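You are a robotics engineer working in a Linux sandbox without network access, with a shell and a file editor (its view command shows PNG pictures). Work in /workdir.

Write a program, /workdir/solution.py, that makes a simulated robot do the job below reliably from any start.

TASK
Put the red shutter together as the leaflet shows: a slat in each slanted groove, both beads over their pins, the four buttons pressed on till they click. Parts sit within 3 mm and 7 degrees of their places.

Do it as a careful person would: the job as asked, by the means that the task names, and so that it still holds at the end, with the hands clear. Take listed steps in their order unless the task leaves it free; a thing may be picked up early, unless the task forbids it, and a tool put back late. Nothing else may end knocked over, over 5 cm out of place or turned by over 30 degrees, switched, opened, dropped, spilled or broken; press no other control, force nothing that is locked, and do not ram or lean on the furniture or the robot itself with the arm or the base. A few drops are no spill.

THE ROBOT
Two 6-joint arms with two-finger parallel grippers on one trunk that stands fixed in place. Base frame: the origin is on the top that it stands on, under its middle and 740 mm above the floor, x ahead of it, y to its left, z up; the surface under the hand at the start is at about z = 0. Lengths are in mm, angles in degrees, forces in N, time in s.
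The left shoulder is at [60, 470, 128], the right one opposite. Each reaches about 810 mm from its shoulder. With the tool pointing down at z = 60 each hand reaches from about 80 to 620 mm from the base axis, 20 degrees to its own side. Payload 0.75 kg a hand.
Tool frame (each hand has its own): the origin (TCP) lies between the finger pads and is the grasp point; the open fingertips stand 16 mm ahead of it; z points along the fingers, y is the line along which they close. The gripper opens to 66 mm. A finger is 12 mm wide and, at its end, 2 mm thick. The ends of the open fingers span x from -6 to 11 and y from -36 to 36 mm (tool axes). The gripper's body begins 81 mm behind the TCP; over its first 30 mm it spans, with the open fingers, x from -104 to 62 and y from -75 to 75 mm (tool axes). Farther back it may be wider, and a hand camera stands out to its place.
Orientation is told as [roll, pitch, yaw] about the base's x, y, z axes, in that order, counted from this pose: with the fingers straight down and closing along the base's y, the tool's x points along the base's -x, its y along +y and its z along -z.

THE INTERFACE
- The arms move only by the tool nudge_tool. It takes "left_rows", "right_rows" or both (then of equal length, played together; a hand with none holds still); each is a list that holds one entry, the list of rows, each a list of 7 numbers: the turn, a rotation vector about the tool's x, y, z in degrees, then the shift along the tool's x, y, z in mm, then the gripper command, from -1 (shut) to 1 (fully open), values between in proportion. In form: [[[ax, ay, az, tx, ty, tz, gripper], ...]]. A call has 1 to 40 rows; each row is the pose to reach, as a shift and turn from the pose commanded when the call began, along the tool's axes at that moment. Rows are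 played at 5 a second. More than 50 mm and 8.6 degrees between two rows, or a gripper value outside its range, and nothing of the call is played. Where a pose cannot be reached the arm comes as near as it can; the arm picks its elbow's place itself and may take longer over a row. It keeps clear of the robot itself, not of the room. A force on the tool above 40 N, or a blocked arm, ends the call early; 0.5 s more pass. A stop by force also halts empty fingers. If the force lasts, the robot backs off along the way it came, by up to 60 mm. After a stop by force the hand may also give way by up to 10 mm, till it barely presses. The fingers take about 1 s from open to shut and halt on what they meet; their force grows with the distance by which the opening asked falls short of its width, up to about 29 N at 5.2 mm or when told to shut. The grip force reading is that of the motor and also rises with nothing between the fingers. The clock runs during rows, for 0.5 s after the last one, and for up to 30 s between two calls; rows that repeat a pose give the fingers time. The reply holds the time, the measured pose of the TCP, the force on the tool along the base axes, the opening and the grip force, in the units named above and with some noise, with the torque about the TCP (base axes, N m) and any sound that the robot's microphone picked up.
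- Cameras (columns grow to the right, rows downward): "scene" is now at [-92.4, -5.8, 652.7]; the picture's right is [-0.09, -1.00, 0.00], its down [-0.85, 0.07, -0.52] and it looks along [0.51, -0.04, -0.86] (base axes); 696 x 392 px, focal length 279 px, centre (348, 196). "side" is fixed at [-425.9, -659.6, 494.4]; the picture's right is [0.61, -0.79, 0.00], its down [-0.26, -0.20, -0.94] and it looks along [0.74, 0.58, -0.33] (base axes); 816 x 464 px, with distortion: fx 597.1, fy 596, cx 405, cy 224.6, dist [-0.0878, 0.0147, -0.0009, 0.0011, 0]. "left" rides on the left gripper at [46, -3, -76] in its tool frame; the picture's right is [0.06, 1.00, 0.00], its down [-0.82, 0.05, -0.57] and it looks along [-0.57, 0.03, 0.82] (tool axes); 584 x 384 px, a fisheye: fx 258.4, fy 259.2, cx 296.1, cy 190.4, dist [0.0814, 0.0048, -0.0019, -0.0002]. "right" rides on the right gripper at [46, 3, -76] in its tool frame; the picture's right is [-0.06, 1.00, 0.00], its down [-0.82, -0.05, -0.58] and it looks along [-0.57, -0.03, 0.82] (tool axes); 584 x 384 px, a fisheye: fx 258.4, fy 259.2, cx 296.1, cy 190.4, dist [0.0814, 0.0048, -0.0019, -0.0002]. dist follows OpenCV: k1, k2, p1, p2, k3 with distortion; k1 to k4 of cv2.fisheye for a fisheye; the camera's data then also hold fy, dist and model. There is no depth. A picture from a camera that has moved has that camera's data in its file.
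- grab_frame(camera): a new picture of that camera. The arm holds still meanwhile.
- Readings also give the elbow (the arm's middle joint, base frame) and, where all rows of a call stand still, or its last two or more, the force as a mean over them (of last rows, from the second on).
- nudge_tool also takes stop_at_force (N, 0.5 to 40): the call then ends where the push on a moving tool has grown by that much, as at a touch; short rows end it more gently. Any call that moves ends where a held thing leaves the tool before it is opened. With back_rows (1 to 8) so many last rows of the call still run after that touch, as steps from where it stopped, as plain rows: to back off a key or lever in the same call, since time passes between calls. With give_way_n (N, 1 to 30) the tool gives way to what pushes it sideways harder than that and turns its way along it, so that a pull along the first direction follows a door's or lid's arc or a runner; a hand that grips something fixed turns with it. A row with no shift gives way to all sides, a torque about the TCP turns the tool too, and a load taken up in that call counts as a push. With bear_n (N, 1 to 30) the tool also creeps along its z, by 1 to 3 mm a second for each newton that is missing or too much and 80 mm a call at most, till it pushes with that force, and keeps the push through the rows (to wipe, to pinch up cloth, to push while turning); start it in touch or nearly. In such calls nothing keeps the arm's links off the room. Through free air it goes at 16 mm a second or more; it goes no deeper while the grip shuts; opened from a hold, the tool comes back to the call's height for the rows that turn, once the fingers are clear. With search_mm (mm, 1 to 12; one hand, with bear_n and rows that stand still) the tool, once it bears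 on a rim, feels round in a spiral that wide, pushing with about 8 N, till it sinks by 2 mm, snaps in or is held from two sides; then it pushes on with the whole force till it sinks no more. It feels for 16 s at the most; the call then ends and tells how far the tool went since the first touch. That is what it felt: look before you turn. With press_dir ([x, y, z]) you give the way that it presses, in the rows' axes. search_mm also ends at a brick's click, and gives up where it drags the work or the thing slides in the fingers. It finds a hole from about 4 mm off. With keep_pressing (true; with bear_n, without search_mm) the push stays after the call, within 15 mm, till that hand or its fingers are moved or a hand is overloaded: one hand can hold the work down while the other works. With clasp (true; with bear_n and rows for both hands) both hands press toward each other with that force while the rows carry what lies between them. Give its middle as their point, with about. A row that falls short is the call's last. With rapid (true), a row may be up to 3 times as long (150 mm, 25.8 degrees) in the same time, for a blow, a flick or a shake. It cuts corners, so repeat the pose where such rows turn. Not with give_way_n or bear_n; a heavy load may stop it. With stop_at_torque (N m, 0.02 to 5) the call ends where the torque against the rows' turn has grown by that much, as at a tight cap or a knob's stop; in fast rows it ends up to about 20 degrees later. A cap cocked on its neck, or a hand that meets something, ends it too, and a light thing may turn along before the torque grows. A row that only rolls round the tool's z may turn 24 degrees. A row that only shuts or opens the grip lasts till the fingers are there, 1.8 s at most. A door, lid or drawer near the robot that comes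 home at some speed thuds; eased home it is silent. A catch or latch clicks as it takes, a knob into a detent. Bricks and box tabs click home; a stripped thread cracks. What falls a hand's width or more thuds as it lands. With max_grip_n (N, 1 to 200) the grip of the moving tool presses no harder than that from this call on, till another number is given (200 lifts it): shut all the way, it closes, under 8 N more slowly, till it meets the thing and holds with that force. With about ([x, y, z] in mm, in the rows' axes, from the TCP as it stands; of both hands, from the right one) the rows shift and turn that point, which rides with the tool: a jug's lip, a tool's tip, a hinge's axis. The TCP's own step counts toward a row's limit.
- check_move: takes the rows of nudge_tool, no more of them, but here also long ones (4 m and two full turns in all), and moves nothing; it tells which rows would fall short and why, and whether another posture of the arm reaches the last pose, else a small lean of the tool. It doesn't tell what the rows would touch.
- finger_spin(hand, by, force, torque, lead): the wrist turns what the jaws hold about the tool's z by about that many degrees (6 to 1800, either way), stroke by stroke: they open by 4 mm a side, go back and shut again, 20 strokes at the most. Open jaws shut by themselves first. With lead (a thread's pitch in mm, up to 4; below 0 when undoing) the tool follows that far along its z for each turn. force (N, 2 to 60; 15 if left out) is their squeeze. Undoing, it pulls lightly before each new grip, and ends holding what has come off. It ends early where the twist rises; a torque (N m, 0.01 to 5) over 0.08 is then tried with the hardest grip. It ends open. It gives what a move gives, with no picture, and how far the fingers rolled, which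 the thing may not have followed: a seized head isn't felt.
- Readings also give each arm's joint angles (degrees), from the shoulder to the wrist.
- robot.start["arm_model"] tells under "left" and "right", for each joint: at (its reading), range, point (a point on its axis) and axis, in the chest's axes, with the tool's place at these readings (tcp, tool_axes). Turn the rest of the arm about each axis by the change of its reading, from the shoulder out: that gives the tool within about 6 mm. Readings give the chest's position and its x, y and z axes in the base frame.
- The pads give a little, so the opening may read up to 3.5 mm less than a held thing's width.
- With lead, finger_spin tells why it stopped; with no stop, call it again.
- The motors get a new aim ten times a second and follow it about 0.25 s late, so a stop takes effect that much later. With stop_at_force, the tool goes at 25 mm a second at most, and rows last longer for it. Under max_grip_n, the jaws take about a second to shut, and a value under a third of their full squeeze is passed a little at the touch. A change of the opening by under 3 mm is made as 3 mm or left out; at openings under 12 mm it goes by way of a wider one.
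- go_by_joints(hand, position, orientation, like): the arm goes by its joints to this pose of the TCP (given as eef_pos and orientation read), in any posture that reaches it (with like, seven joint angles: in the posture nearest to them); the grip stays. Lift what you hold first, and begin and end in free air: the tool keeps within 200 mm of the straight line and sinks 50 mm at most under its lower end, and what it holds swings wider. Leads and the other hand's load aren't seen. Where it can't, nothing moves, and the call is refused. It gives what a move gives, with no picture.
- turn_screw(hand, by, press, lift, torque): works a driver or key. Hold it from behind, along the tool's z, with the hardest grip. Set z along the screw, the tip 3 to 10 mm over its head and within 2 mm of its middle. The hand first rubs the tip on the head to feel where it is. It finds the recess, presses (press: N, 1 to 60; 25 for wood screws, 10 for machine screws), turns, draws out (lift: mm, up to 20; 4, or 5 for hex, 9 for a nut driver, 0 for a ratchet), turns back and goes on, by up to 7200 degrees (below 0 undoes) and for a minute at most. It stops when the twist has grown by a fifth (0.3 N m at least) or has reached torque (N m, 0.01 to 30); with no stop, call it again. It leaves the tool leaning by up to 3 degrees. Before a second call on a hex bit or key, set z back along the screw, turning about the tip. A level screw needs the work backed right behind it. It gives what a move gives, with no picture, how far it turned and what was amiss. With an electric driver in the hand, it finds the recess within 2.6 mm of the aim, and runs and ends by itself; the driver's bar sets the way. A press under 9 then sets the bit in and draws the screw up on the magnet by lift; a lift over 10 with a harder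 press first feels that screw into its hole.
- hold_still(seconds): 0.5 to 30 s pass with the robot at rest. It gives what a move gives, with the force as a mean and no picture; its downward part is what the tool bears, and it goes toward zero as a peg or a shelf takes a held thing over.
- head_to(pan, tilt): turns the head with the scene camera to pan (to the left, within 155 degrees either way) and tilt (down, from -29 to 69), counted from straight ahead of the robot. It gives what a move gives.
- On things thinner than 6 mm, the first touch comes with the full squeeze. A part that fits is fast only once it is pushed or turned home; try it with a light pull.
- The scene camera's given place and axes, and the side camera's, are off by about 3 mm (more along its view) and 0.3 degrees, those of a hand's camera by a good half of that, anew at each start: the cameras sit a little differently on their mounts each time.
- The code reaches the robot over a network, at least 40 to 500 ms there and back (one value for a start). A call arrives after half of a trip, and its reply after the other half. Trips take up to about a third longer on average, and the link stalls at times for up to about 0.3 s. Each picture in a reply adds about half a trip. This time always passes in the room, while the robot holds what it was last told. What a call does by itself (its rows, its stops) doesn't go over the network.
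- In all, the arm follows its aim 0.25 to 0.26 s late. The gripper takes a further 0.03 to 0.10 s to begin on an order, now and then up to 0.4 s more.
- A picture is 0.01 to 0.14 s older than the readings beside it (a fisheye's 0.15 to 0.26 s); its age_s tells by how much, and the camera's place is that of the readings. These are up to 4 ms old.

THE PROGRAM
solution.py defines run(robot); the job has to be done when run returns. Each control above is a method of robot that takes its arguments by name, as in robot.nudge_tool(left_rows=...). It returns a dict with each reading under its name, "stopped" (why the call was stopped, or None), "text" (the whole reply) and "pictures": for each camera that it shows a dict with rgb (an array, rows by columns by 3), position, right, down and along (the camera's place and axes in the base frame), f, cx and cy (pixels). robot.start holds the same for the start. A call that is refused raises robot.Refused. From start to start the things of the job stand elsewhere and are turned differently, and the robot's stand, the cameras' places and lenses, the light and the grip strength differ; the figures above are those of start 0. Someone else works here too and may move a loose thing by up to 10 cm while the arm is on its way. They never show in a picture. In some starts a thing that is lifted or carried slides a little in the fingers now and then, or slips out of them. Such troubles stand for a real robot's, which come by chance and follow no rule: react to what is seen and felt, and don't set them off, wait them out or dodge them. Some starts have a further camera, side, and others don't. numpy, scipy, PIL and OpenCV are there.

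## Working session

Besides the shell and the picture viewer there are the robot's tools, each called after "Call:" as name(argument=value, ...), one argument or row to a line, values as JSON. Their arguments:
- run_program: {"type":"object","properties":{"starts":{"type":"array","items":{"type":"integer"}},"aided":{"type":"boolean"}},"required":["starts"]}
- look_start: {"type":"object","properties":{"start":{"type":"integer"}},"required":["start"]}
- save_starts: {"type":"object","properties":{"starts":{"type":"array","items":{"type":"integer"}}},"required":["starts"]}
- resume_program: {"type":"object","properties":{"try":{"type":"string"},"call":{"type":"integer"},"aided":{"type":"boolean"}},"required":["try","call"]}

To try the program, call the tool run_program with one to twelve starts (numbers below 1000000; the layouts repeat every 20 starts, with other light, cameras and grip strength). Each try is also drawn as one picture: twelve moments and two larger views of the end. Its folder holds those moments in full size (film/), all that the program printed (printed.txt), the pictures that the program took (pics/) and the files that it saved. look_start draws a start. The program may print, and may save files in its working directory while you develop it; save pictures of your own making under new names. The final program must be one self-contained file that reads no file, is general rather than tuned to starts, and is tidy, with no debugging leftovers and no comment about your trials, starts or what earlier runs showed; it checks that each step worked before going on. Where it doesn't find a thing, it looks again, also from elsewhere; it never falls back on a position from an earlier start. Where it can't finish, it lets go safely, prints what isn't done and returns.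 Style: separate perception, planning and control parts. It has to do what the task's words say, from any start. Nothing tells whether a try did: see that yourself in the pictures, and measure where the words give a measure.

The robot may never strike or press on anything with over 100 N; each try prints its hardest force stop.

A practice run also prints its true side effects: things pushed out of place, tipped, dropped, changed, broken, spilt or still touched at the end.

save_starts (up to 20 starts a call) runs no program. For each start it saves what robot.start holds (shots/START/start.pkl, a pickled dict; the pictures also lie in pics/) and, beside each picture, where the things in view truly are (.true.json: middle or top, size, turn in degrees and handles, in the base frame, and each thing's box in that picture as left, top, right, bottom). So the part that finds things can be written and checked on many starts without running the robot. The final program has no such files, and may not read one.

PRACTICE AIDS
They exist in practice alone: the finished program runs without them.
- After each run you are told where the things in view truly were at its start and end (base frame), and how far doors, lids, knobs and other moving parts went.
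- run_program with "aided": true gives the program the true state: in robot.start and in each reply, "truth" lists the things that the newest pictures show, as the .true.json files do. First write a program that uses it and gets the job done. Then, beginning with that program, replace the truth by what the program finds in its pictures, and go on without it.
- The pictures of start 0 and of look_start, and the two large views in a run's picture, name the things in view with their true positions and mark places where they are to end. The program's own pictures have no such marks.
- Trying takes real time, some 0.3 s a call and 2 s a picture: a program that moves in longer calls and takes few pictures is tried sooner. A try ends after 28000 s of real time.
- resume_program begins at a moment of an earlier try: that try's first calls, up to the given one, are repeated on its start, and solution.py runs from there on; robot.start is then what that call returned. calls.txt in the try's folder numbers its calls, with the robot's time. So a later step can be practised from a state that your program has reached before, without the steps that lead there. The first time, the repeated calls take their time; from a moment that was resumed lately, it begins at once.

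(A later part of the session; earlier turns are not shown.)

```bash
cd /workdir; cat src/f_planning.py src/f_z_plans.py
```

```text
class Blocked(Exception):
    """A step cannot be done from here."""


class GiveUp(Exception):
    """The job cannot be finished."""


def rod(a, b, width):
    along = unit(b - a)
    across = unit(np.cross(along, X if abs(along[2]) > 0.9 else Z))
    axes = np.array([along, across, np.cross(along, across)]).T
    return Box(from_axes(axes, (a + b) / 2), (norm(b - a), width, width))


HAND_BODY = [Box.between((-27, -76, -97), (27, 76, -68)),        # the fingers' rail, in the tool's axes
             Box.between((27, -9, -92), (62, 9, -68)),           # the camera
             Box.between((-104, -24, -142), (-27, 24, -90)),     # the bracket across from it
             Box.between((-40, -34, -230), (32, 34, -97))]       # the wrist


def finger_slices(opening, marks):
    """The fingers are wedges: for each, blocks between these distances from its tip."""
    return [Box.between((-4 - 0.42 * min(far, 58), s * opening / 2, 16 - near),
                        (8 + 0.48 * min(far, 58), s * (opening / 2 + min(2 + 0.43 * far, 25)), 16 - far))
            for s in (1, -1) for near, far in marks]


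@functools.lru_cache(maxsize=None)
def hand_points(opening):
    slices = finger_slices(opening, [(s, s) for s in (0, 5, 10, 15, 21, 28, 36, 46, 58, 72)])
    return np.vstack([block.surface(16) for block in HAND_BODY + slices])


def arm_blocks(chain, q, opening):
    tool, _, points = chain.frames(q)
    hand = HAND_BODY + finger_slices(opening, ((0, 8), (8, 20), (20, 38), (38, 84)))
    return [rod(points[1], points[2], 90), rod(points[2], points[4], 70)] + [block.moved(tool) for block in hand]


def pillar(foot, width, height):
    """An eight-sided block."""
    return [Box(pose(foot + Z * height / 2, (0, 0, yaw)), (width, 0.414 * width, height)) for yaw in range(0, 180, 45)]


def robot_feet(chains):
    """What the camera post and the arms stand on."""
    blocks = pillar(np.zeros(3), 104, 55) + [Box.between((-40, -40, 55), (40, 40, 115))]
    for chain in chains:
        foot = chain.shoulder * [1, 1, 0]
        blocks += pillar(foot, 202, 10) + pillar(foot, 132, 82) + pillar(foot, 110, 170)
        blocks.append(Box.between(foot + (-200, -55, 0), foot + (-60, 55, 62)))
    return blocks


class Space:
    """The room as one arm has to mind it, with this opening and this load (a block in the tool's axes)."""

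    def __init__(self, chain, blocks, opening, load=None):
        self.chain = chain
        self.points = hand_points(round(opening))
        self.load = np.empty((0, 3)) if load is None else load.surface(12)
        self.back = np.array([inv(block.place) for block in blocks])
        self.half = np.array([block.half for block in blocks])

    def room(self, points, most=45.0):
        """How far these points are from the nearest block."""
        middle = points.mean(0)
        reach = np.linalg.norm(points - middle, axis=1).max() + most
        near = box_distance(self.back[:, :3, :3] @ middle + self.back[:, :3, 3], self.half) < reach
        local = points @ self.back[near, :3, :3].transpose(0, 2, 1) + self.back[near, None, :3, 3]
        return box_distance(local, self.half[near, None]).min(initial=most)

    def clearance(self, q, with_load=True):
        tool, _, joints = self.chain.frames(q)
        points = apply(tool, np.vstack([self.points, self.load]) if with_load else self.points)
        forearm = joints[2] + np.linspace(0, 1, 9)[:, None] * (joints[4] - joints[2])
        upper = rod(joints[1], joints[2], 80)
        least = min(points[:, 2].min(), self.room(points), self.room(forearm, 77) - 32, upper.distance(points).min())
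        return min(least, self.leeway(q)) if norm(tool[:3, 3] - self.chain.shoulder) < 300 else least

    def leeway(self, q):
        """How far the hand is from the ring round the arm's foot that the robot keeps it out of."""
        x, y, z = (apply(self.chain.as_read.forward(q), hand_points(66)) - self.chain.shoulder * [1, 1, 0]).T
        return box_distance(np.c_[np.hypot(x, y), z - 64], np.array([110, 22])).min()

    def allows(self, tool, clearance, ease=4.0, with_load=True):
        """The posture for this pose if it is easy and clear enough, else None."""
        q = self.chain.posture(tool)
        return q if q is not None and self.chain.ease(q) >= ease and self.clearance(q, with_load) >= clearance else None

    def line(self, q, target):
        """Postures along the straight way from q to a pose, or None."""
        path, least = [q], min(1, self.chain.ease(q) - 1)
        for tool in steps_between(self.chain.forward(q), target, 14, 3):
            q = self.chain.solve(tool, q)
            if q is None or self.chain.ease(q) < least or np.abs(q - path[-1]).max() > 20:
                return None
            path.append(q)
        return path

    @staticmethod
    def swing(a, b):
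        return list(np.linspace(a, b, 2 + int(np.abs(b - a).max() / 2)))

    def is_clear(self, path, ends, margin=16.0):
        """Whether the path keeps the margin, or near the route's ends at least as much room as they have."""
        places, needed = np.array([self.chain.forward(q)[:3, 3] for q in path]), margin
        for end in ends:
            apart = np.linalg.norm(places - self.chain.forward(end)[:3, 3], axis=1)
            needed = np.minimum(needed, self.clearance(end) - 1.5 + 0.2 * np.maximum(apart - 25, 0))
        return all(self.clearance(q) >= least for q, least in zip(path, needed))

    def exits(self, q):
        """Ways out of a posture into freer air: none, or upward and toward the shoulder."""
        yield [q]
        tool = self.chain.forward(q)
        inward = unit((self.chain.shoulder - tool[:3, 3]) * [1, 1, 0])
        for up, back in ((35, 0), (70, 0), (35, 50), (70, 60), (130, 30), (130, 120), (200, 100),
                         (60, -80), (150, -100)):
            path = self.line(q, shifted(tool, Z * up + inward * back))
            if path and self.is_clear(path, [q]):
                yield path

    def route(self, q, goal, rest):
        """A clear path between two postures: straight, by the joints, by way of the resting one, or drawn in."""
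        direct = self.line(q, self.chain.forward(goal))
        if direct and np.abs(direct[-1] - goal).max() < 5 and self.is_clear(direct, [q, goal]):
            return direct
        pairs = sorted(((a, b[::-1]) for b in list(self.exits(goal)) for a in list(self.exits(q))),
                       key=lambda pair: len(pair[0]) + len(pair[1]))
        for middle in ([], [rest], [np.r_[end[0], rest[1:]] for end in (q, goal)]):
            for out, into in pairs:
                stops = [out[-1]] + middle + [into[0]]
                across = [p for a, b in zip(stops, stops[1:]) for p in self.swing(a, b)]
                if self.is_clear(across, [q, goal]):
                    return out + across + into
        raise Blocked("no clear way for the arm")


OPENINGS = {"slat": 20.0, "flat slat": 46.0, "bead": 35.0, "button": 30.0}      # the fingers as they come to a part
RELEASES = {"slat": 14.0, "bead": 35.0, "button": 28.0}                         # and as they leave it in its seat
LEANS = {"slat": (0, 10, 20), "flat slat": (0, 20, -20), "bead": (0, 12), "button": (0, 14, 28, -14, -28, -40)}
SEAT_HEIGHTS = {"slat": (18, 67), "bead": (2, 47), "button": (0, 47)}      # the lowest and highest stop over a seat
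LOOK_FROM, WIDE = 50.0, 66.0
PASSING, SETTING_DOWN = 6, 100          # what these ways to change the grip cost in merit
TIGHTEST = -4                           # the least clearance at a grip, since the blocks are larger than the things
ROOMY = 18                              # the merit of a grip that has room enough
ASTRAY = 50                             # the merit of taking a part that has fallen or been set down, and is in the way

# From a slat's axes in the hand that gives it to its axes in the hand that takes it, and how far the first points down.
HANDOVERS = {"slat": ([turned((0, 180, 0))], 0),
             "flat slat": ([turned((0, 0, 180)) @ turned((quarter, 0, 0)) for quarter in (90, -90)], 45)}


def hold(form, lean):
    """A part's pose in the tool's axes: fingers across its y, leaning so that they point toward its +x."""
    tips = {"slat": (-34, 0, -2), "flat slat": (-34, 0, -3 + 0.1 * abs(lean)), "bead": (-94, 0, -3.2),
            "button": (0, 0, -5.2 + 0.08 * abs(lean))}[form]
    return inv(pose(tips, (0, -lean, 0)) @ tool_pose((0, 0, 0)) @ pose((-2, 0, -16)))


FROM_BEHIND = inv(tool_pose((-90, 0, -2), (0, 0, 90)) @ pose((-2, 0, -16)))     # a flat slat ahead of shut fingertips


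def backed(tool, by=LOOK_FROM):
    return tool @ pose((0, 0, -by))


class Way:
    """How an arm holds a part at one place: the turn of the part's axes about their z, and the fingers' lean."""

    def __init__(self, arm, spin, lean, merit):
        self.arm, self.spin, self.lean, self.merit = arm, turned((0, 0, spin)), lean, merit


class Planner:
    """Chooses arms, grips and paths."""

    def __init__(self, bench):
        self.bench = bench
        self.failed = []            # the tool's poses in grips that came to nothing
        self.tightest = TIGHTEST

    def other(self, arm):
        return self.bench.arms[arm is self.bench.arms[0]]

    def space(self, arm, opening=None, without=(), alone=False):
        other, blocks = self.other(arm), self.bench.obstacles(without)
        if not alone:
            blocks += arm_blocks(other.chain, other.joints(), other.gap())
            blocks += [Box(other.place() @ other.held, SIZES[other.part.form])] if other.part else []
        load = None
        if arm.part:        # with room for it to slide and droop in the fingers
            size = SIZES[arm.part.form]
            load = Box(arm.held, size + Z * (10 + 0.1 * size[0]))
        return Space(arm.chain, blocks, arm.gap() if opening is None else opening, load)

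    @staticmethod
    def rest(arm, ahead=210, out=0, height=230):
        x, y, _ = arm.chain.shoulder
        return arm.chain.posture(tool_pose((x + ahead, y + np.sign(y) * out, height)))

    def viewpoints(self, point, across):
        """Arms and postures from which a hand's camera sees this point, with the fingers' line near that direction."""
        arms = sorted(self.bench.arms, key=lambda arm: norm(arm.chain.shoulder - point))
        spaces = [self.space(arm, WIDE, alone=True) for arm in arms]
        for lean, distance in ((0, 190), (18, 190), (0, 140), (35, 170), (50, 150)):
            for arm, space in zip(arms, spaces):
                options = []
                for bearing, spin in itertools.product(range(0, 360 if lean else 1, 45), range(0, 360, 30)):
                    leaning = pose(point, lean * turned((0, 0, bearing))[:3, 0])
                    tool = leaning @ tool_pose((0, 0, 0), (0, 0, spin)) @ pose((30, 0, -distance))
                    q = space.allows(tool, 25, 8)
                    if q is not None:
                        options.append((100 * abs(tool[:3, 1] @ across) - abs(q[5]) / 10, q))
                if options:
                    yield arm, max(options, key=lambda option: option[0])[1]

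    def merit(self, space, tools, ease):
        """How comfortable the worst of these poses is; None if one is out of reach or too tight."""
        worst = np.inf
        for tool in tools:
            q = space.chain.posture(tool)
            if q is None or space.chain.ease(q) < ease:
                return None
            clearance = space.clearance(q, with_load=False)
            if clearance < self.tightest:
                return None
            comfort = min(space.chain.ease(q), 20) + 3 * min(clearance, 4) + 10 * min(clearance, 0) - abs(q[5]) / 30
            worst = min(worst, comfort)
        return worst

    def ways(self, arm, form, place, opening, leans=(), heights=None, without=(), grip=None):
        """The best way for each lean in which this arm can hold a part at this place, or for a given grip.

        The hand has to get there from these heights, or else along its fingers."""
        space, best = self.space(arm, opening, without, alone=True), {}
        grips = {lean: hold(form, lean) for lean in leans} if grip is None else {0: grip}
        for (lean, held), spin in itertools.product(grips.items(), range(0, 360, 20 if form == "button" else 180)):
            tool = place @ turned((0, 0, spin)) @ inv(held)
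            if any(norm(gap(tool, other)) < 12 for other in self.failed):
                continue
            tools = [shifted(tool, place[:3, 2] * h) for h in heights] if heights else [tool, backed(tool)]
            merit = self.merit(space, tools, 6 if grip is None else 2)
            if merit is not None:
                alike = sum(norm(backed(tool)[:3, 3] - backed(other)[:3, 3]) < 12 for other in self.failed)
                merit -= abs(lean) / 4 + 10 * alike
                if lean not in best or merit > best[lean].merit:
                    best[lean] = Way(arm, spin, lean, merit)
        return sorted(best.values(), key=lambda way: -way.merit)

    def takes(self, part, place=None):
        place = part.place if place is None else place
        return [way for arm in self.bench.arms
                for way in self.ways(arm, part.form, place, OPENINGS[part.form], LEANS[part.form], without=[part])]

    def shove(self, part):
        """For a slat that lies flat on the table with no room for the fingers: an arm, and the slat's poses before
        and after a push along its length that brings it into the open, if need be past a loose button. Else None."""
        def comfort(place):
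            return max((way.merit for way in self.takes(part, place)), default=-100)

        if part.form != "flat slat" or part.place[2, 3] > 6 or comfort(part.place) > ROOMY:
            return None
        best, lane = (comfort(part.place), None), self.space(self.bench.arms[0], 0, [part, *self.bench.loose("button")])
        for arm, spin in itertools.product(self.bench.arms, (0, 180)):
            space, start = self.space(arm, 0, [part], alone=True), part.place @ turned((0, 0, spin))
            if any(norm(gap(start @ inv(FROM_BEHIND), other)) < 12 for other in self.failed):
                continue
            for length in range(0, 151, 15):
                end = start @ pose(X * length)
                tool, room = end @ inv(FROM_BEHIND), lane.room(Box(end, SIZES[part.form]).surface(6))
                if room < TIGHTEST / 2 or self.merit(space, [tool, backed(tool)], 6) is None:
                    break
                best = max(best, (comfort(end) - 5 - length / 15, (arm, start, end)), key=lambda option: option[0])
        return best[1]

    def puts(self, arm, kind, seat, grip=None):
        leans = (0,) if kind == "slat" else LEANS[kind]
        return self.ways(arm, kind, self.bench.frame @ seat, RELEASES[kind], leans, SEAT_HEIGHTS[kind], grip=grip)

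    def delivery(self, arm):
        """The best way to seat the part that this arm holds; None if it had better change its grip."""
        part = arm.part
        own = self.puts(arm, part.kind, part.seat, arm.held)
        if part.kind == "slat":
            square = part.form == "slat" and norm(gap(arm.held, hold("slat", 0))[3:]) < 8
            rivals = self.puts(self.other(arm), "slat", part.seat)
            own = [way for way in own if square and all(way.merit >= rival.merit - PASSING for rival in rivals)]
        return own[0] if own else None

    @staticmethod
    def change_of_grip(part, take, put):
        if (take.arm, take.lean, part.form) == (put.arm, put.lean, part.kind):
            return 0
        return PASSING * (1 if take.arm is not put.arm else 3) if part.kind == "slat" else SETTING_DOWN

    def options(self, parts, seats):
        """For each part and seat, the best take and put: in one grip if that can be."""
        puts = [[way for arm in self.bench.arms for way in self.puts(arm, parts[0].kind, seat)] for seat in seats]
        table = {}
        for part in parts:
            takes, bonus = self.takes(part), ASTRAY * (part.form != part.kind or part.seat is not None)
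            for index, ends in enumerate(puts):
                pairs = [(a.merit + b.merit - self.change_of_grip(part, a, b) + bonus, a, b)
                         for a in takes for b in ends]
                if pairs:
                    table[part, index] = max(pairs, key=lambda pair: pair[0])
        return table

    def choose(self, kind, seats):
        """The part, its seat and the way to take it, for the next step. If there is none, more is allowed next time."""
        parts = self.bench.loose(kind)
        table = self.options(parts, seats)
        self.tightest = TIGHTEST if table else max(self.tightest - 3, 2.5 * TIGHTEST)
        if not table:
            self.failed.clear()
            return None
        best = (-np.inf, None)
        for order in itertools.permutations(parts + [None] * (len(seats) - len(parts)), len(seats)):
            pairs = [pair for pair in zip(order, range(len(seats))) if pair in table]
            total = sum(table[pair][0] + 1000 for pair in pairs)
            if pairs and total > best[0]:
                best = (total, pairs[0])
        part, index = best[1]
        return part, seats[index], table[part, index][1]

    def free_spot(self, arm, seat=None):
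        """A pose on the bare table where the arm can set its part down; with a seat, handy for taking it there."""
        form = arm.part.form
        space, here = self.space(arm, alone=True), arm.place()[:3, 3]
        ends = [] if seat is None else [way for each in self.bench.arms for way in self.puts(each, form, seat)]
        spots = [Part(form, pose((x, y, SIZES[form][2] / 2), (0, 0, yaw))) for x in range(60, 461, 40)
                 for y in range(-400, 401, 40) for yaw in ((0,) if form == "button" else (0, 90))]
        rooms = {spot: space.room(spot.block().surface(12), 50) for spot in spots}
        for spot in sorted(spots, key=lambda spot: norm(spot.place[:3, 3] - here) - 12 * rooms[spot]):
            if rooms[spot] <= 8 or FRAME_AREA.moved(self.bench.frame).distance(spot.place[:3, 3]) < 0:
                continue
            ways = self.ways(arm, form, spot.place, OPENINGS[form], heights=(6, LOOK_FROM), grip=arm.held)
            if ways and (not ends or any(a.merit > 15 and not self.change_of_grip(spot, a, b)
                                         for a in self.takes(spot) for b in ends)):
                return spot.place @ ways[0].spin
        raise Blocked(f"no room to set the {form} down")

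    def meeting(self, giver):
        """Where the giver is to hold out its slat to the other hand, and the turn to the slat's axes in that hand."""
        taker, (turns, dip), options = self.other(giver), HANDOVERS[giver.part.form], []
        spaces, side = [self.space(arm, alone=True) for arm in (giver, taker, taker)], np.sign(giver.chain.shoulder[1])
        for x, z, spin, turn in itertools.product((260, 320, 380), (210, 250, 300), range(0, 360, 30), turns):
            place = pose((x, 0, z), ((dip - 90) * side, 0, 0)) @ turned((0, 0, spin))
            taking = place @ turn @ inv(hold("slat", 0))
            tools = (place @ inv(giver.held), taking, backed(taking))
            postures = [space.chain.posture(tool) for space, tool in zip(spaces, tools)]
            if all(q is not None and giver.chain.ease(q) > 15 for q in postures):
                twist = max(np.abs(q[[3, 5]]).max() for q in postures)
                options.append((z + 2 * twist, place, turn, postures))
        for _, place, turn, postures in sorted(options, key=lambda option: option[0]):
            if all(space.clearance(q) > 30 for space, q in zip(spaces, postures)):
                return place, turn
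        raise Blocked("no place to pass the slat from hand to hand")
```

```bash
cd /workdir; cat src/g_arm.py; sed -n 1,200p src/h_job.py
```

```text
# ============================== control ==============================

CAMERA_SEATS = {"left": (46.4, -2.8, -76.0), "right": (46.4, 2.8, -76.0)}        # in the tools' axes


class Link:
    """The robot, with its newest readings."""

    def __init__(self, robot):
        self.robot, self.reading, self.clicked = robot, dict(robot.start), False
        self.chest = from_axes(np.array(robot.start["chest axes"]).T, robot.start["chest position"])

    def call(self, name, **arguments):
        try:
            reply = getattr(self.robot, name)(**arguments)
        except self.robot.Refused as refusal:
            raise Blocked(str(refusal)) from refusal
        self.reading.update(reply)
        self.clicked |= any(sound in str(reply.get("heard", "")) for sound in ("click", "snap"))
        return reply

    def picture(self, camera):
        return View(self.call("grab_frame", camera=camera)["pictures"][camera])


class Friction:
    """How far each joint's aim has to lead it, from its load and the way it moves; learnt as the arm lands."""

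    USUAL = np.array([[0, 0.14, 0, 0], [-0.1, 0.2, -0.15, 0.09], [-0.1, 0.2, -0.1, 0.03],
                      [0, 0.15, -0.2, 0], [0.05, 0.17, -0.2, 0], [0, 0.17, 0, 0]])
    SPREAD, NOISE = np.array([0.08, 0.08, 0.03, 0.03]), 0.1

    def __init__(self):
        self.factors = self.USUAL.copy()
        self.doubt = np.tile(np.diag(self.SPREAD ** 2), (6, 1, 1))

    @staticmethod
    def terms(loads, way):
        return np.stack([np.ones(6), way, loads, way * np.abs(loads)], 1)

    def lead(self, loads, way):
        return (self.factors * self.terms(loads, way)).sum(1)

    def learn(self, loads, way, lead):
        surprise = np.clip(lead - self.lead(loads, way), -0.3, 0.3)
        for j, terms in enumerate(self.terms(loads, way)):
            if way[j]:
                self.doubt[j, :2, :2] += np.eye(2) * 0.012 ** 2
                gain = self.doubt[j] @ terms / (terms @ self.doubt[j] @ terms + self.NOISE ** 2)
                self.factors[j] += gain * surprise[j]
                self.doubt[j] -= np.outer(gain, terms @ self.doubt[j])


class Arm:
    """One arm: `model` is the arm as its readings tell it, `chain` as it truly is."""

    STIFFNESS = np.radians([60, 245, 225, 57, 85, 10])          # N m a degree

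    def __init__(self, link, side):
        self.link, self.side = link, side
        self.aim, self.aim_known = self.read(), False
        mount = inv(self.aim) @ View(link.robot.start["pictures"][side]).place
        mount[:3, 3] = CAMERA_SEATS[side]
        self.model = self.chain = Chain(link.reading["arm_model"][side], link.chest, mount)
        self.friction = Friction()
        self.opening, self.part, self.held = self.width(), None, None

    def value(self, name):
        return self.link.reading[f"{self.side}_{name}"]

    def read(self):
        return tool_pose(self.value("eef_pos"), self.value("orientation"))

    def width(self):
        return self.value("width")

    def gap(self):
        return max(self.opening, self.width())

    def holds(self, form):
        return -4 < self.width() - SIZES[form][1] < 3

    def joints(self):
        rough = np.array(self.value("joint angles"))[JOINTS]
        exact = self.model.solve(self.read(), rough)
        return rough if exact is None or np.abs(exact - rough).max() > 3 else exact

    def place(self):
        return self.chain.forward(self.joints())

    def look(self):
        view = self.link.picture(self.side)
        view.joints = self.joints()
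        self.locate(view)
        return view

    def locate(self, view):
        view.tool = self.chain.forward(view.joints)
        view.place = view.tool @ self.chain.mount

    def aim_for(self, q, way=np.zeros(6), push=None):
        """The aim that brings the joints there, moving that way; push is a point and a force to bring to bear on it."""
        aim = q + self.friction.lead(self.model.loads(q), way)
        if push is not None:
            _, axes, points = self.chain.frames(q)
            aim = aim + (np.cross(push[0] - points, push[1]) * axes).sum(1) / 1000 / self.STIFFNESS
        return self.model.forward(aim)

    def renew_aim(self):
        """Sets the aim afresh to where the arm is; for free air."""
        aim = self.aim_for(self.joints())
        angles = Rotation.from_matrix(aim[:3, :3] @ DOWN).as_euler("xyz", degrees=True)
        self.link.call("go_by_joints", hand=self.side, position=aim[:3, 3].tolist(), orientation=angles.tolist(),
                       like=list(self.value("joint angles")))
        self.aim, self.aim_known = aim, True

    def play(self, aims, **options):
        """Plays these aims, one a row. Tells whether all of them were played."""
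        grip = float(np.clip(self.opening / 33 - 1, -1, 1))
        aims = [step for a, b in zip([self.aim, *aims], aims) for step in steps_between(a, b, 48, 8)]
        for first in range(0, len(aims), 40):
            some = aims[first:first + 40]
            steps = [inv(self.aim) @ aim for aim in some]
            rows = [[*turn_of(step).tolist(), *step[:3, 3].tolist(), grip] for step in steps]
            reply = self.link.call("nudge_tool", **{f"{self.side}_rows": [rows]}, **options)
            self.aim = some[-1]
            if reply["stopped"] or "short by" in reply["text"]:
                self.aim, self.aim_known = self.aim_for(self.joints()), False
                return False
        return True

    def paced(self, path, pace):
        """The path cut into rows of at most so many millimetres, with a gentle start and end."""
        poses = [self.chain.forward(q) for q in path]
        steps = np.array([gap(a, b) for a, b in zip(poses, poses[1:])])
        costs = np.maximum(np.linalg.norm(steps[:, :3], axis=1) / pace, np.linalg.norm(steps[:, 3:], axis=1) / 6.5)
        marks = np.r_[0, np.cumsum(costs + 1e-6)]
        shares = np.r_[0.5, np.ones(int(np.ceil(max(marks[-1] - 1.1, 0)))), 0.4, 0.2]
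        stops = np.r_[0, np.cumsum(shares)] / shares.sum() * marks[-1]
        return np.stack([np.interp(stops, marks, joint) for joint in np.transpose(path)], 1)

    def follow(self, path, pace=38.0, free=True, **options):
        """Goes along a path of postures, each joint's aim leading it by its friction."""
        rows = self.paced(path, pace)
        changes = np.diff(rows, axis=0)
        moves = np.abs(changes).sum(0) > 0.07
        ways = np.sign(changes) * moves
        aims = [self.aim_for(q, way) for q, way in zip([rows[0], *rows[1:], rows[-1]], [ways[0], *ways, ways[-1]])]
        done = self.play(aims, **options)
        if done and free:
            read, loads = self.joints(), self.model.loads(rows[-1])
            slid = np.abs(rows[-1] - rows[max(-5, -len(rows))]) > 0.5
            aimed = self.model.solve(self.aim, read)
            if self.aim_known and aimed is not None:
                self.friction.learn(loads, ways[-1] * slid, aimed - read)
        return done

    def push(self, point, force):
        """Brings this force to bear on a point that the hand touches."""
        q = self.joints()
        way = np.sign(np.linalg.solve(self.chain.jacobian(q)[1], np.r_[force, 0, 0, 0])) * [0, 1, 1, 0, 0, 0]
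        return self.play([self.aim_for(q, way, (point, force))] * 2)

    def grip(self, opening, rows=2):
        self.opening = opening
        self.play([self.aim] * rows)


class Fitting:
    """How a kind of part is lowered into its seat.

    ends: the points of it that go in first; within: how well they have to be lined up, and above: how high over the
    seat; stages: the heights that it is lowered to, each with the height that its ends have to get below there;
    tries: how often one grip is tried; aim: a shift along the part; aside: how far from the seat it is looked at,
    toward the frame's middle and toward the shoulder; stands: its height over the seat where it can be stood there."""

    def __init__(self, ends, within, above, stages, tries, aim, aside, stands=None):
        self.ends, self.within, self.above, self.stages = np.array(ends, float), within, above, stages
        self.tries, self.aim, self.aside, self.stands = tries, aim, np.array([*aside, 0.0]), stands

    def offsets(self, place, part):
        return apply(inv(place) @ part, self.ends) - self.ends


FITTINGS = {
    "slat": Fitting(ends=[(79, 0, -18), (-79, 0, -18)], within=(0.5, 1.2, 2), above=47, stages=[(31, 35.5), (18, 24)],
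                    tries=3, aim=-0.7, aside=(0, 16.5), stands=41.8),
    "bead": Fitting(ends=[(130, 0, 0), (-130, 0, 0)], within=(0.7, 0.7, 2), above=25, stages=[(13, 17.5), (2, 10)],
                    tries=3, aim=-0.5, aside=(50, 0)),
    "button": Fitting(ends=[(0, 0, -8)], within=(0.45, 0.45, 2), above=14, stages=[(1.5, 6)],
                      tries=1, aim=-0.5, aside=(0, 31), stands=0)}
TRIES = [(0, 0, 0), (0, 0, 0), (-0.6, 0, 0), (0, -0.7, 0), (0.8, 0, 0), (-0.6, 0.7, 0)]     # shifts of the aim, in turn
PRESSES = [(0, 0, 0), (0.2, 0, 0), (-0.2, 0, 0), (0, 0.2, 0), (0, -0.2, 0), (0, 0, 0)]      # sideways shares of a push
PROUD = {"slat": 3.5, "bead": 14, "button": 14}     # a part that is seen higher over its seat has stuck on its way
ASKEW = 22                                          # and a slat's end as high as this rests on the frame
COAXES = [(0.3, 6), (0, 9), (0.3, 7), (0, 9)]       # sideways share and force of the pushes on a button that sticks
VANTAGES = [(-50, 130, 190, 0, 0, -30), (-70, 90, 130, -25, 0, 0), (-80, 140, 140, 0, -25, -80),
            (-20, 170, 130, 10, 20, 10), (-130, 110, 140, -15, -20, -20)]       # the left hand's, in the frame's axes
SETBACKS, STEPS = 25, 120           # so many at the most before the job is given up


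class Job:
    """The steps of the leaflet."""

    def __init__(self, robot):
        self.link = Link(robot)
        self.arms = [Arm(self.link, side) for side in ("left", "right")]
        self.bench = Bench(View(robot.start["pictures"]["scene"]), self.arms)
        self.planner = Planner(self.bench)
        self.misses = 0             # how often the part in hand has missed its seat
        self.regrips = 0            # how often its grip has been given up
        self.tries = 0              # how often it has been tried in its present grip, or checked since it was let go
        self.trail = None           # where a part was lost that has not been looked for yet
        self.unchecked = None       # the arm, the part and the tool's pose of a release that has not been checked yet
        self.doubts = []            # buttons that were not heard to click

    # ---- moves

    def travel(self, arm, path, **options):
        done = arm.follow(path, **options)
        self.check_grip(arm)
        return done

    def go(self, arm, target):
        """Takes an arm to a pose or a posture, round whatever is in the way."""
        goal = arm.chain.posture(target) if np.shape(target) == (4, 4) else target
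        if goal is None:
            raise Blocked("a pose is out of reach")
        if np.abs(arm.joints() - goal).max() < 1:
            return
        if not arm.aim_known:
            arm.renew_aim()
        if not self.travel(arm, self.planner.space(arm).route(arm.joints(), goal, self.planner.rest(arm))):
            raise Blocked("an arm was stopped on its way")

    def straight(self, arm, *targets, pace=10.0, **options):
        path, space = [arm.joints()], self.planner.space(arm)
        for target in targets:
            leg = space.line(path[-1], target)
            if leg is None:
                raise Blocked("a pose is out of reach")
            path += leg[1:]
        return self.travel(arm, path, pace=pace, **options)

    def park(self, arm):
        self.go(arm, self.planner.rest(arm))

    def touch_down(self, arm, place, held, deepest):
        """Lowers the hand as if to bring a part in this grip to this place, or so much deeper, till it is held up.

        The steps are the finer the stiffer the arm is there. Gives the height at which it was held up, or None."""
        step = np.clip((norm((place[:3, 3] - arm.chain.shoulder)[:2]) / 180) ** 2, 1.5, 4.5)
        for depth in np.arange(deepest, 2 * step - 9.5, -step)[::-1]:
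            self.straight(arm, lifted(place, -depth) @ inv(held), pace=4, free=False, stop_at_force=25)
            height = ((arm.place() @ held)[2, 3] - place[2, 3]) / place[2, 2]
            if height + depth > 0.9 * step:
                return height
        return None

    # ---- getting ready, and finding things

    def gaze(self, pan, tilt):
        self.link.call("head_to", pan=pan, tilt=tilt)

    def prepare(self):
        view, gazes = View(self.link.robot.start["pictures"]["scene"]), [(0, 62), (20, 52), (-20, 52), (0, 45)]
        while not self.bench.find_frame(view):
            if not gazes:
                raise GiveUp("the frame is not to be seen")
            self.gaze(*gazes.pop(0))
            view = self.link.picture("scene")
        self.gaze(0, 62)
        for arm in self.arms:
            self.park(arm)
        self.bench.find_frame(self.link.picture("scene"))
        for arm in self.arms:
            self.calibrate(arm)
            self.park(arm)
        self.survey(SEATS)

    def calibrate(self, arm):
        """Looks at the frame from several vantages, which tells how the arm stands against its readings."""
        side = np.sign(arm.chain.shoulder[1])
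        for x, y, z, roll, pitch, yaw in VANTAGES:
            tool = self.bench.frame @ tool_pose((x, side * y, z), (side * roll, pitch, side * yaw))
            if self.planner.space(arm).allows(tool, 25) is not None:
                self.go(arm, tool)
                self.bench.see_frame(arm, arm.look())

    def survey(self, forms):
        """Looks for the parts that are not accounted for: with the scene camera, then closely with a hand's."""
        for arm in self.arms:
            self.park(arm)
        scene = self.link.picture("scene")
        for form in forms:
            kind, visited = kind_of(form), []
            for hint in self.bench.hints(scene, form) if self.bench.lacking(kind) else []:
                point = hint.place[:3, 3]
                if not self.bench.lacking(kind) or len(visited) > COUNTS[kind] // 2 + 4:
                    break
                if self.bench.is_new(hint) and all(norm(point - p) > 50 for p in visited):
                    visited.append(point)
                    self.look_for([form], point, hint.place[:3, 0 if kind == "bead" else 1])

    def look_for(self, forms, point, across=Y):
        """Looks for parts round this point, from the first viewpoint that an arm gets to."""
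        for arm, posture in self.planner.viewpoints(point, across):
            try:
                self.park(self.planner.other(arm))
                arm.opening = WIDE
                self.go(arm, posture)
            except Blocked:
                continue
            view = arm.look()
            for form in forms:
                self.bench.find(arm, view, form, point)
            return

    def search(self, kind):
        """Looks where a part was lost, then over the whole table from afar, then patch by patch."""
        trail, self.trail = self.trail, None
        if trail is not None:
            self.look_for(FORMS[kind], trail * [1, 1, 0])
        if self.bench.lacking(kind):
            self.survey(FORMS[kind])
        for x, y in itertools.product((60, 260, 460), range(-450, 451, 180)):
            if not self.bench.loose(kind):
                self.look_for(FORMS[kind], np.array([x, y, 0.0]))
        if not self.bench.loose(kind):
            raise GiveUp(f"a {kind} is not to be found")

    def lose(self, part, near, why):
        self.bench.forget(part, near)
        self.trail, self.unchecked = near, None
        raise Blocked(f"a {part.kind} {why}")

    # ---- taking a part

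    def check_grip(self, arm):
        if arm.part and not arm.holds(arm.part.form):
            part, arm.part = arm.part, None
            self.lose(part, (arm.place() @ arm.held)[:3, 3], "is not in the fingers")

    def give_up_grip(self, part, why):
        self.tries = max(self.tries, FITTINGS[part.kind].tries)
        raise Blocked(f"a {part.kind} {why}")

    def take(self, part, seat, way):
        """Picks up a loose part after a close look, or one that has just been seen to lodge over its seat."""
        arm, held = way.arm, hold(part.form, way.lean)
        self.park(self.planner.other(arm))
        part.place, part.seat = part.place @ way.spin, seat
        arm.opening = OPENINGS[part.form]
        self.planner.failed.append(part.place @ inv(held))
        for _ in range(4):
            before = part.place
            self.go(arm, backed(before @ inv(held)))
            if not part.seated and not self.bench.see_loose(arm, arm.look(), part):
                self.lose(part, before[:3, 3], "is not where it was")
            if norm(gap(before, part.place)[:3]) < 8:
                break
        tool = self.planner.failed[-1] = part.place @ inv(held)
        self.straight(arm, backed(tool, 26))
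        height = self.touch_down(arm, part.place, held, 0)
        if height is not None and height < 7:
            if arm.value("wrist_force")[2] > 8:         # the fingertips are on the table
```

```bash
cd /workdir; sed -n 200,500p src/h_job.py
```

```text
            if arm.value("wrist_force")[2] > 8:         # the fingertips are on the table
                part.place = lifted(part.place, height + 2)
            self.straight(arm, part.place @ inv(held), free=False)
        arm.grip(0)
        gripped = inv(arm.place()) @ part.place
        if norm(gripped[:3, 3] - held[:3, 3]) > 8 or not arm.holds(part.form):
            self.release(arm, OPENINGS[part.form], -LOOK_FROM * tool[:3, 2])
            if part.seated:
                raise Blocked(f"a {part.kind} was not gripped where it seemed to lodge")
            self.lose(part, part.place[:3, 3], "was not gripped")
        self.planner.failed.pop()
        arm.part, arm.held = part, from_axes(held[:3, :3], gripped[:3, 3] * [1, 0, 1])
        part.seated, self.unchecked, self.tries = False, None, 0
        self.straight(arm, backed(arm.place(), LOOK_FROM))

    def push_out(self, part, arm, start, end):
        """Pushes a flat slat over the table with the shut fingertips; then it has to be looked for anew."""
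        self.park(self.planner.other(arm))
        self.planner.failed.append(start @ inv(FROM_BEHIND))
        arm.opening = 0
        self.go(arm, lifted(start, 25) @ inv(FROM_BEHIND))
        height = self.touch_down(arm, start, FROM_BEHIND, 6)
        if height is not None and height < 3:           # the fingertips are on the table
            tools = [lifted(place, height + 2) @ inv(FROM_BEHIND) for place in (start, end @ pose(X * 12))]
            self.straight(arm, *tools, pace=4, free=False, stop_at_force=25)
        self.straight(arm, backed(arm.place()), free=False)
        self.lose(part, end[:3, 3], "had to be pushed into the open")

    def release(self, arm, opening, away):
        """Opens the fingers and draws them back by this shift."""
        arm.part = None
        arm.grip(opening)
        self.straight(arm, shifted(arm.place(), away))

    def offer(self, giver, taker, held):
        """Holds a slat out till the other hand sees it as it means to grip it; gives that hand's pose for the grip."""
        for _ in range(3):
            self.park(taker)
            place, turn = self.planner.meeting(giver)
            self.go(giver, place @ inv(giver.held))
            place = giver.place() @ giver.held @ turn
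            self.go(taker, backed(place @ inv(held)))
            seen = self.bench.see_offered(taker.look(), place, giver)
            if seen is None:
                break
            slide = gap(giver.held, inv(giver.place()) @ seen @ inv(turn)) * [1, 0, 1, 0, 1, 0]
            giver.held = nudged(giver.held, slide)
            if abs(slide[4]) < 10:
                return seen @ inv(held)
        self.give_up_grip(giver.part, "is not seen by the hand that is to take it")

    def pass_slat(self, giver):
        taker, part, held = self.planner.other(giver), giver.part, hold("slat", 0)
        taker.opening = 40
        self.straight(taker, self.offer(giver, taker, held))
        taker.grip(0)
        if not taker.holds("slat"):
            self.release(taker, 40, -LOOK_FROM * taker.place()[:3, 2])
            self.give_up_grip(part, "was missed by the other hand")
        part.form, taker.part, taker.held, self.tries = "slat", part, held, 0
        self.release(giver, giver.width() + 26, -LOOK_FROM * giver.place()[:3, 2])
        self.park(giver)

    def set_down(self, arm, seat=None):
        part = arm.part
        part.place = self.planner.free_spot(arm, seat)
        self.hover(arm, part.place)
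        self.stand(arm, part.place)
        self.straight(arm, part.place @ inv(arm.held), free=False)
        self.release(arm, OPENINGS[part.form], Z * LOOK_FROM)

    def let_go(self, arm):
        """Lowers the held part onto whatever is under it and opens the fingers."""
        opening, height = OPENINGS[arm.part.form], (arm.place() @ arm.held)[2, 3]
        self.straight(arm, shifted(arm.place(), -Z * height), free=False, stop_at_force=15)
        self.release(arm, opening, Z * LOOK_FROM)

    def hover(self, arm, place):
        """Brings the held part over this place. Tells whether it is fit to be stood there; a slat is looked at."""
        self.go(arm, lifted(place, 25) @ inv(arm.held))
        return arm.part.form != "slat" or self.bench.see_held(arm, arm.look(), CARRIED)

    def stand(self, arm, place):
        """Lowers the held part till it stands firmly at this place, which levels it and tells how high it is held."""
        height = self.touch_down(arm, place, arm.held, 14.5)
        if height is not None:
            arm.held = lifted(arm.held, -height)

    # ---- putting a part in its place

    def deliver(self, arm):
        """Puts the held part in its seat, or gets it into another grip."""
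        self.check_grip(arm)
        part = arm.part
        self.park(self.planner.other(arm))
        self.tries += 1
        spent = self.tries > FITTINGS[part.kind].tries
        self.regrips += spent
        way = not spent and self.planner.delivery(arm)
        if not way and part.kind == "slat" and self.regrips < 2:
            self.pass_slat(arm)
        elif not way:
            self.regrips = self.tries = 0
            self.set_down(arm, part.seat)
        elif self.insert(arm, part.seat @ way.spin):
            part.place, part.seated, self.unchecked = self.bench.frame @ part.seat, True, (arm, part, arm.place())
            self.misses = self.regrips = self.tries = 0
            self.release(arm, RELEASES[part.kind], part.place[:3, 2] * 45)
        else:
            self.misses += 1
            raise Blocked(f"a {part.kind} missed its seat")

    def sight(self, arm, seat, fitting):
        """Beside the seat, makes out how the part is held and how the frame lies; gives the seat's pose so seen."""
        beside = self.bench.frame @ pose(fitting.aside * np.sign([-seat[0, 3], arm.chain.shoulder[1], 0])) @ seat
        if fitting.stands is None:
            self.go(arm, lifted(beside, fitting.above + 9) @ inv(arm.held))
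        elif self.hover(arm, lifted(beside, fitting.stands)):
            self.stand(arm, lifted(beside, fitting.stands))
            self.straight(arm, lifted(beside, fitting.above + 9) @ inv(arm.held), free=False)
        else:
            self.give_up_grip(arm.part, "is not seen to sit well in the fingers")
        view = arm.look()
        frame = self.bench.see_frame(arm, view)
        self.bench.see_held(arm, view)
        return frame @ seat

    def line_up(self, arm, place, fitting):
        self.straight(arm, lifted(place, 8) @ inv(arm.held), place @ inv(arm.held))
        for _ in range(4):
            if (np.abs(fitting.offsets(place, arm.place() @ arm.held)) < fitting.within).all():
                return
            self.straight(arm, place @ inv(arm.held))

    @staticmethod
    def coax(arm, place):
        """Bears on a button while it sticks on the point of its pin: now toward its seat, now straight down.

        Then it eases off, since a click that comes while a picture is taken is not heard."""
        for share, force in COAXES:
            middle = (arm.place() @ arm.held)[:3, 3]
            way = place[:3, 3] - middle
            if way[2] > -4.5 or not arm.push(middle, force * (share * unit(way * [1, 1, 0]) - Z)):
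                break
        arm.push(place[:3, 3], np.zeros(3))

    def insert(self, arm, seat):
        """Lowers the held part into its seat, or takes it up again if it misses. Tells whether it went in."""
        fitting, self.link.clicked = FITTINGS[arm.part.kind], False
        place = self.sight(arm, seat, fitting) @ pose(X * fitting.aim + TRIES[self.misses % len(TRIES)])
        self.line_up(arm, lifted(place, fitting.above), fitting)
        for height, limit in fitting.stages:
            self.straight(arm, lifted(place, height) @ inv(arm.held), pace=4, free=False)
            if arm.part.kind == "button":
                self.coax(arm, place)
            unseen = not self.bench.see_held(arm, arm.look()) and arm.part.kind == "slat"
            heights = fitting.offsets(place, arm.place() @ arm.held)[:, 2]
            if unseen or heights.max() > limit:
                self.straight(arm, shifted(arm.place(), place[:3, 2] * (fitting.above + 9 - heights.min())), free=False)
                return False
        return True

    def press(self, arm, part, tool, forces):
        """Presses on a part's top with the shut fingertips, turned as in that pose, ever harder till it clicks."""
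        up, height = part.place[:3, 2], SIZES[part.kind][2]
        tip = apply(tool, (2 - np.clip(40 * tool[:3, 0] @ up, -5, 5), 0, 16))
        top = part.place[:3, 3] + up * height / 2
        arm.grip(0)
        self.straight(arm, shifted(tool, top - tip + up * height), shifted(tool, top - tip + up * 5))
        self.straight(arm, shifted(tool, top - tip), pace=3, free=False)
        touch, aside = apply(inv(arm.place()), top), PRESSES[(self.tries - 1) % len(PRESSES)]
        for force in forces:
            slid = norm(np.cross(apply(arm.place(), touch) - top, up))
            if self.link.clicked or slid > 4 or not arm.push(top, force * (aside - up)):
                break
        self.straight(arm, shifted(arm.place(), up * 40), free=False)

    def inspect(self, arm, part, tool):
        """Looks from over where a part was let go, again and again unless it is seen to be down in its seat.

        Gives how high it was seen to stand at the least, with its pose in the seat's axes; or None."""
        sights = []
        for distance in (45, 90, 25):
            over = shifted(tool, part.place[:3, 2] * distance)
            if arm.chain.posture(over) is None or any(height <= PROUD[part.kind] for height, _ in sights):
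                continue
            self.go(arm, over)
            arm.grip(WIDE)
            off = self.bench.see_seated(arm, arm.look(), part)
            if off is not None:
                sights.append((max(apply(off, X * end * SIZES[part.kind] / 2)[2] for end in (1, -1)), off))
        return min(sights, key=lambda sight: sight[0], default=None)

    def settle(self, arm, part, tool):
        """Sees that a slat or a bead which was let go is in its seat; else presses it home or takes it up again."""
        part.place = self.bench.frame @ part.seat
        sight = self.inspect(arm, part, tool)
        if sight is None:
            self.lose(part, part.place[:3, 3], "is not in its seat")
        height, off = sight
        if height <= PROUD[part.kind]:
            self.unchecked = None
        elif self.tries > len(PRESSES):
            raise GiveUp(f"a {part.kind} does not go home")
        elif part.kind == "slat" and height > ASKEW:
            part.place = part.place @ off
            ways = self.planner.takes(part)
            if ways:
                self.take(part, part.seat, max(ways, key=lambda way: way.merit))
            raise Blocked("a slat had lodged askew")
        else:
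            self.press(arm, part, tool, (5, 10))
            raise Blocked(f"a {part.kind} had to be pushed home")

    def click_on(self, arm, part, tool):
        """Presses a button that was let go on its pin, unless it has clicked already."""
        if self.tries > len(PRESSES):
            self.doubts.append(part)
        elif not self.link.clicked:
            self.press(arm, part, tool, (7, 12, 17, 22, 26, 29))
            if not self.link.clicked and self.inspect(arm, part, tool) is None and self.tries > 1:
                self.lose(part, part.place[:3, 3], "is not on its pin")
            if not self.link.clicked:
                raise Blocked("a button did not click")
        self.unchecked = None

    # ---- the whole job

    def fetch(self, kind):
        seats, parts = self.bench.free_seats(kind), self.bench.loose(kind)
        for part in parts:
            shove = self.planner.shove(part)
            if shove:
                self.push_out(part, *shove)
        choice = self.planner.choose(kind, seats[:1] if kind == "slat" else seats)
        if choice is None:
            self.lose(parts[0], parts[0].place[:3, 3], "is out of reach")
        self.take(*choice)

    def advance(self, kind):
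        holder = next((arm for arm in self.arms if arm.part), None)
        if holder:
            self.deliver(holder)
        elif self.unchecked:
            self.tries += 1
            (self.click_on if self.unchecked[1].kind == "button" else self.settle)(*self.unchecked)
        elif self.trail is not None or not self.bench.loose(kind):
            self.search(kind)
        else:
            self.fetch(kind)

    def assemble(self):
        self.prepare()
        setbacks = 0
        for _ in range(STEPS):
            kinds = [kind for kind in SEATS if self.bench.free_seats(kind)]
            if not kinds and not self.unchecked:
                return
            try:
                self.advance(kinds[0] if kinds else None)
            except Blocked as setback:
                print(f"Setback: {setback}.")
                setbacks += 1
                if setbacks > SETBACKS:
                    break
        raise GiveUp("too much went wrong")

    def withdraw(self):
        """Sets down what is held and takes the hands clear."""
        for step, arm in itertools.product((self.set_down, self.park, self.let_go, self.park), self.arms):
            try:
                if arm.part or step == self.park:
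                    step(arm)
            except Blocked as trouble:
                print(f"The {arm.side} arm could not withdraw: {trouble}.")

    def report(self):
        for kind in SEATS:
            if self.bench.free_seats(kind):
                print(f"Not done: {len(self.bench.free_seats(kind))} of {COUNTS[kind]} {kind}s are not in place.")
        for part in self.doubts + ([self.unchecked[1]] if self.unchecked else []):
            print(f"Not done: a {part.kind} is not known to be home.")


def run(robot):
    job = Job(robot)
    try:
        job.assemble()
    except (Blocked, GiveUp) as trouble:
        print(f"Giving up: {trouble}.")
    job.withdraw()
    job.report()
```

```bash
cd /workdir; for i in $(seq 1 56); do [ -f /tmp/bash_jobs.1000/fdc26c39a129/rc ] && break; sleep 10; done; cat /tmp/s9.txt | head -c 9000
```

```text
(no output)
```

```bash
cd /workdir; cat /tmp/bash_jobs.1000/fdc26c39a129/rc 2>/dev/null; wc -l /tmp/s9.txt; head -c 9000 /tmp/s9.txt; ps aux | grep s9.py | head -5
```

```text
0 /tmp/s9.txt
agent    18011  0.0  0.0   4320  2636 ?        S    01:42   0:00 grep s9.py
```

```bash
cd /workdir; for i in $(seq 1 30); do [ -f /tmp/bash_jobs.1000/fdc26c39a129/rc ] && break; sleep 10; done; wc -l /tmp/s9.txt; head -c 9000 /tmp/s9.txt
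```

```text
0 /tmp/s9.txt
```

```bash
cd /workdir; ps aux | grep s9.py | head -5; ls runs | grep -E "^(051|055)" | wc -l; for r in runs/055* runs/051*; do echo $r $(ls $r/pics 2>/dev/null | wc -l); done; which py-spy
```

```text
agent    18080  0.0  0.0   4320  2664 ?        S    01:53   0:00 grep s9.py
24
runs/055_start124 206
runs/055_start125 216
runs/055_start126 270
runs/055_start127 270
runs/055_start128 202
runs/055_start129 204
runs/055_start130 206
runs/055_start131 222
runs/055_start132 356
runs/055_start133 210
runs/055_start134 208
runs/055_start135 204
runs/051_start112 256
runs/051_start113 208
runs/051_start114 202
runs/051_start115 210
runs/051_start116 260
runs/051_start117 210
runs/051_start118 216
runs/051_start119 234
runs/051_start120 232
runs/051_start121 214
runs/051_start122 224
runs/051_start123 206which: no py-spy in (/usr/local/sbin:/usr/local/bin:/usr/sbin:/usr/bin:/sbin:/bin)
```

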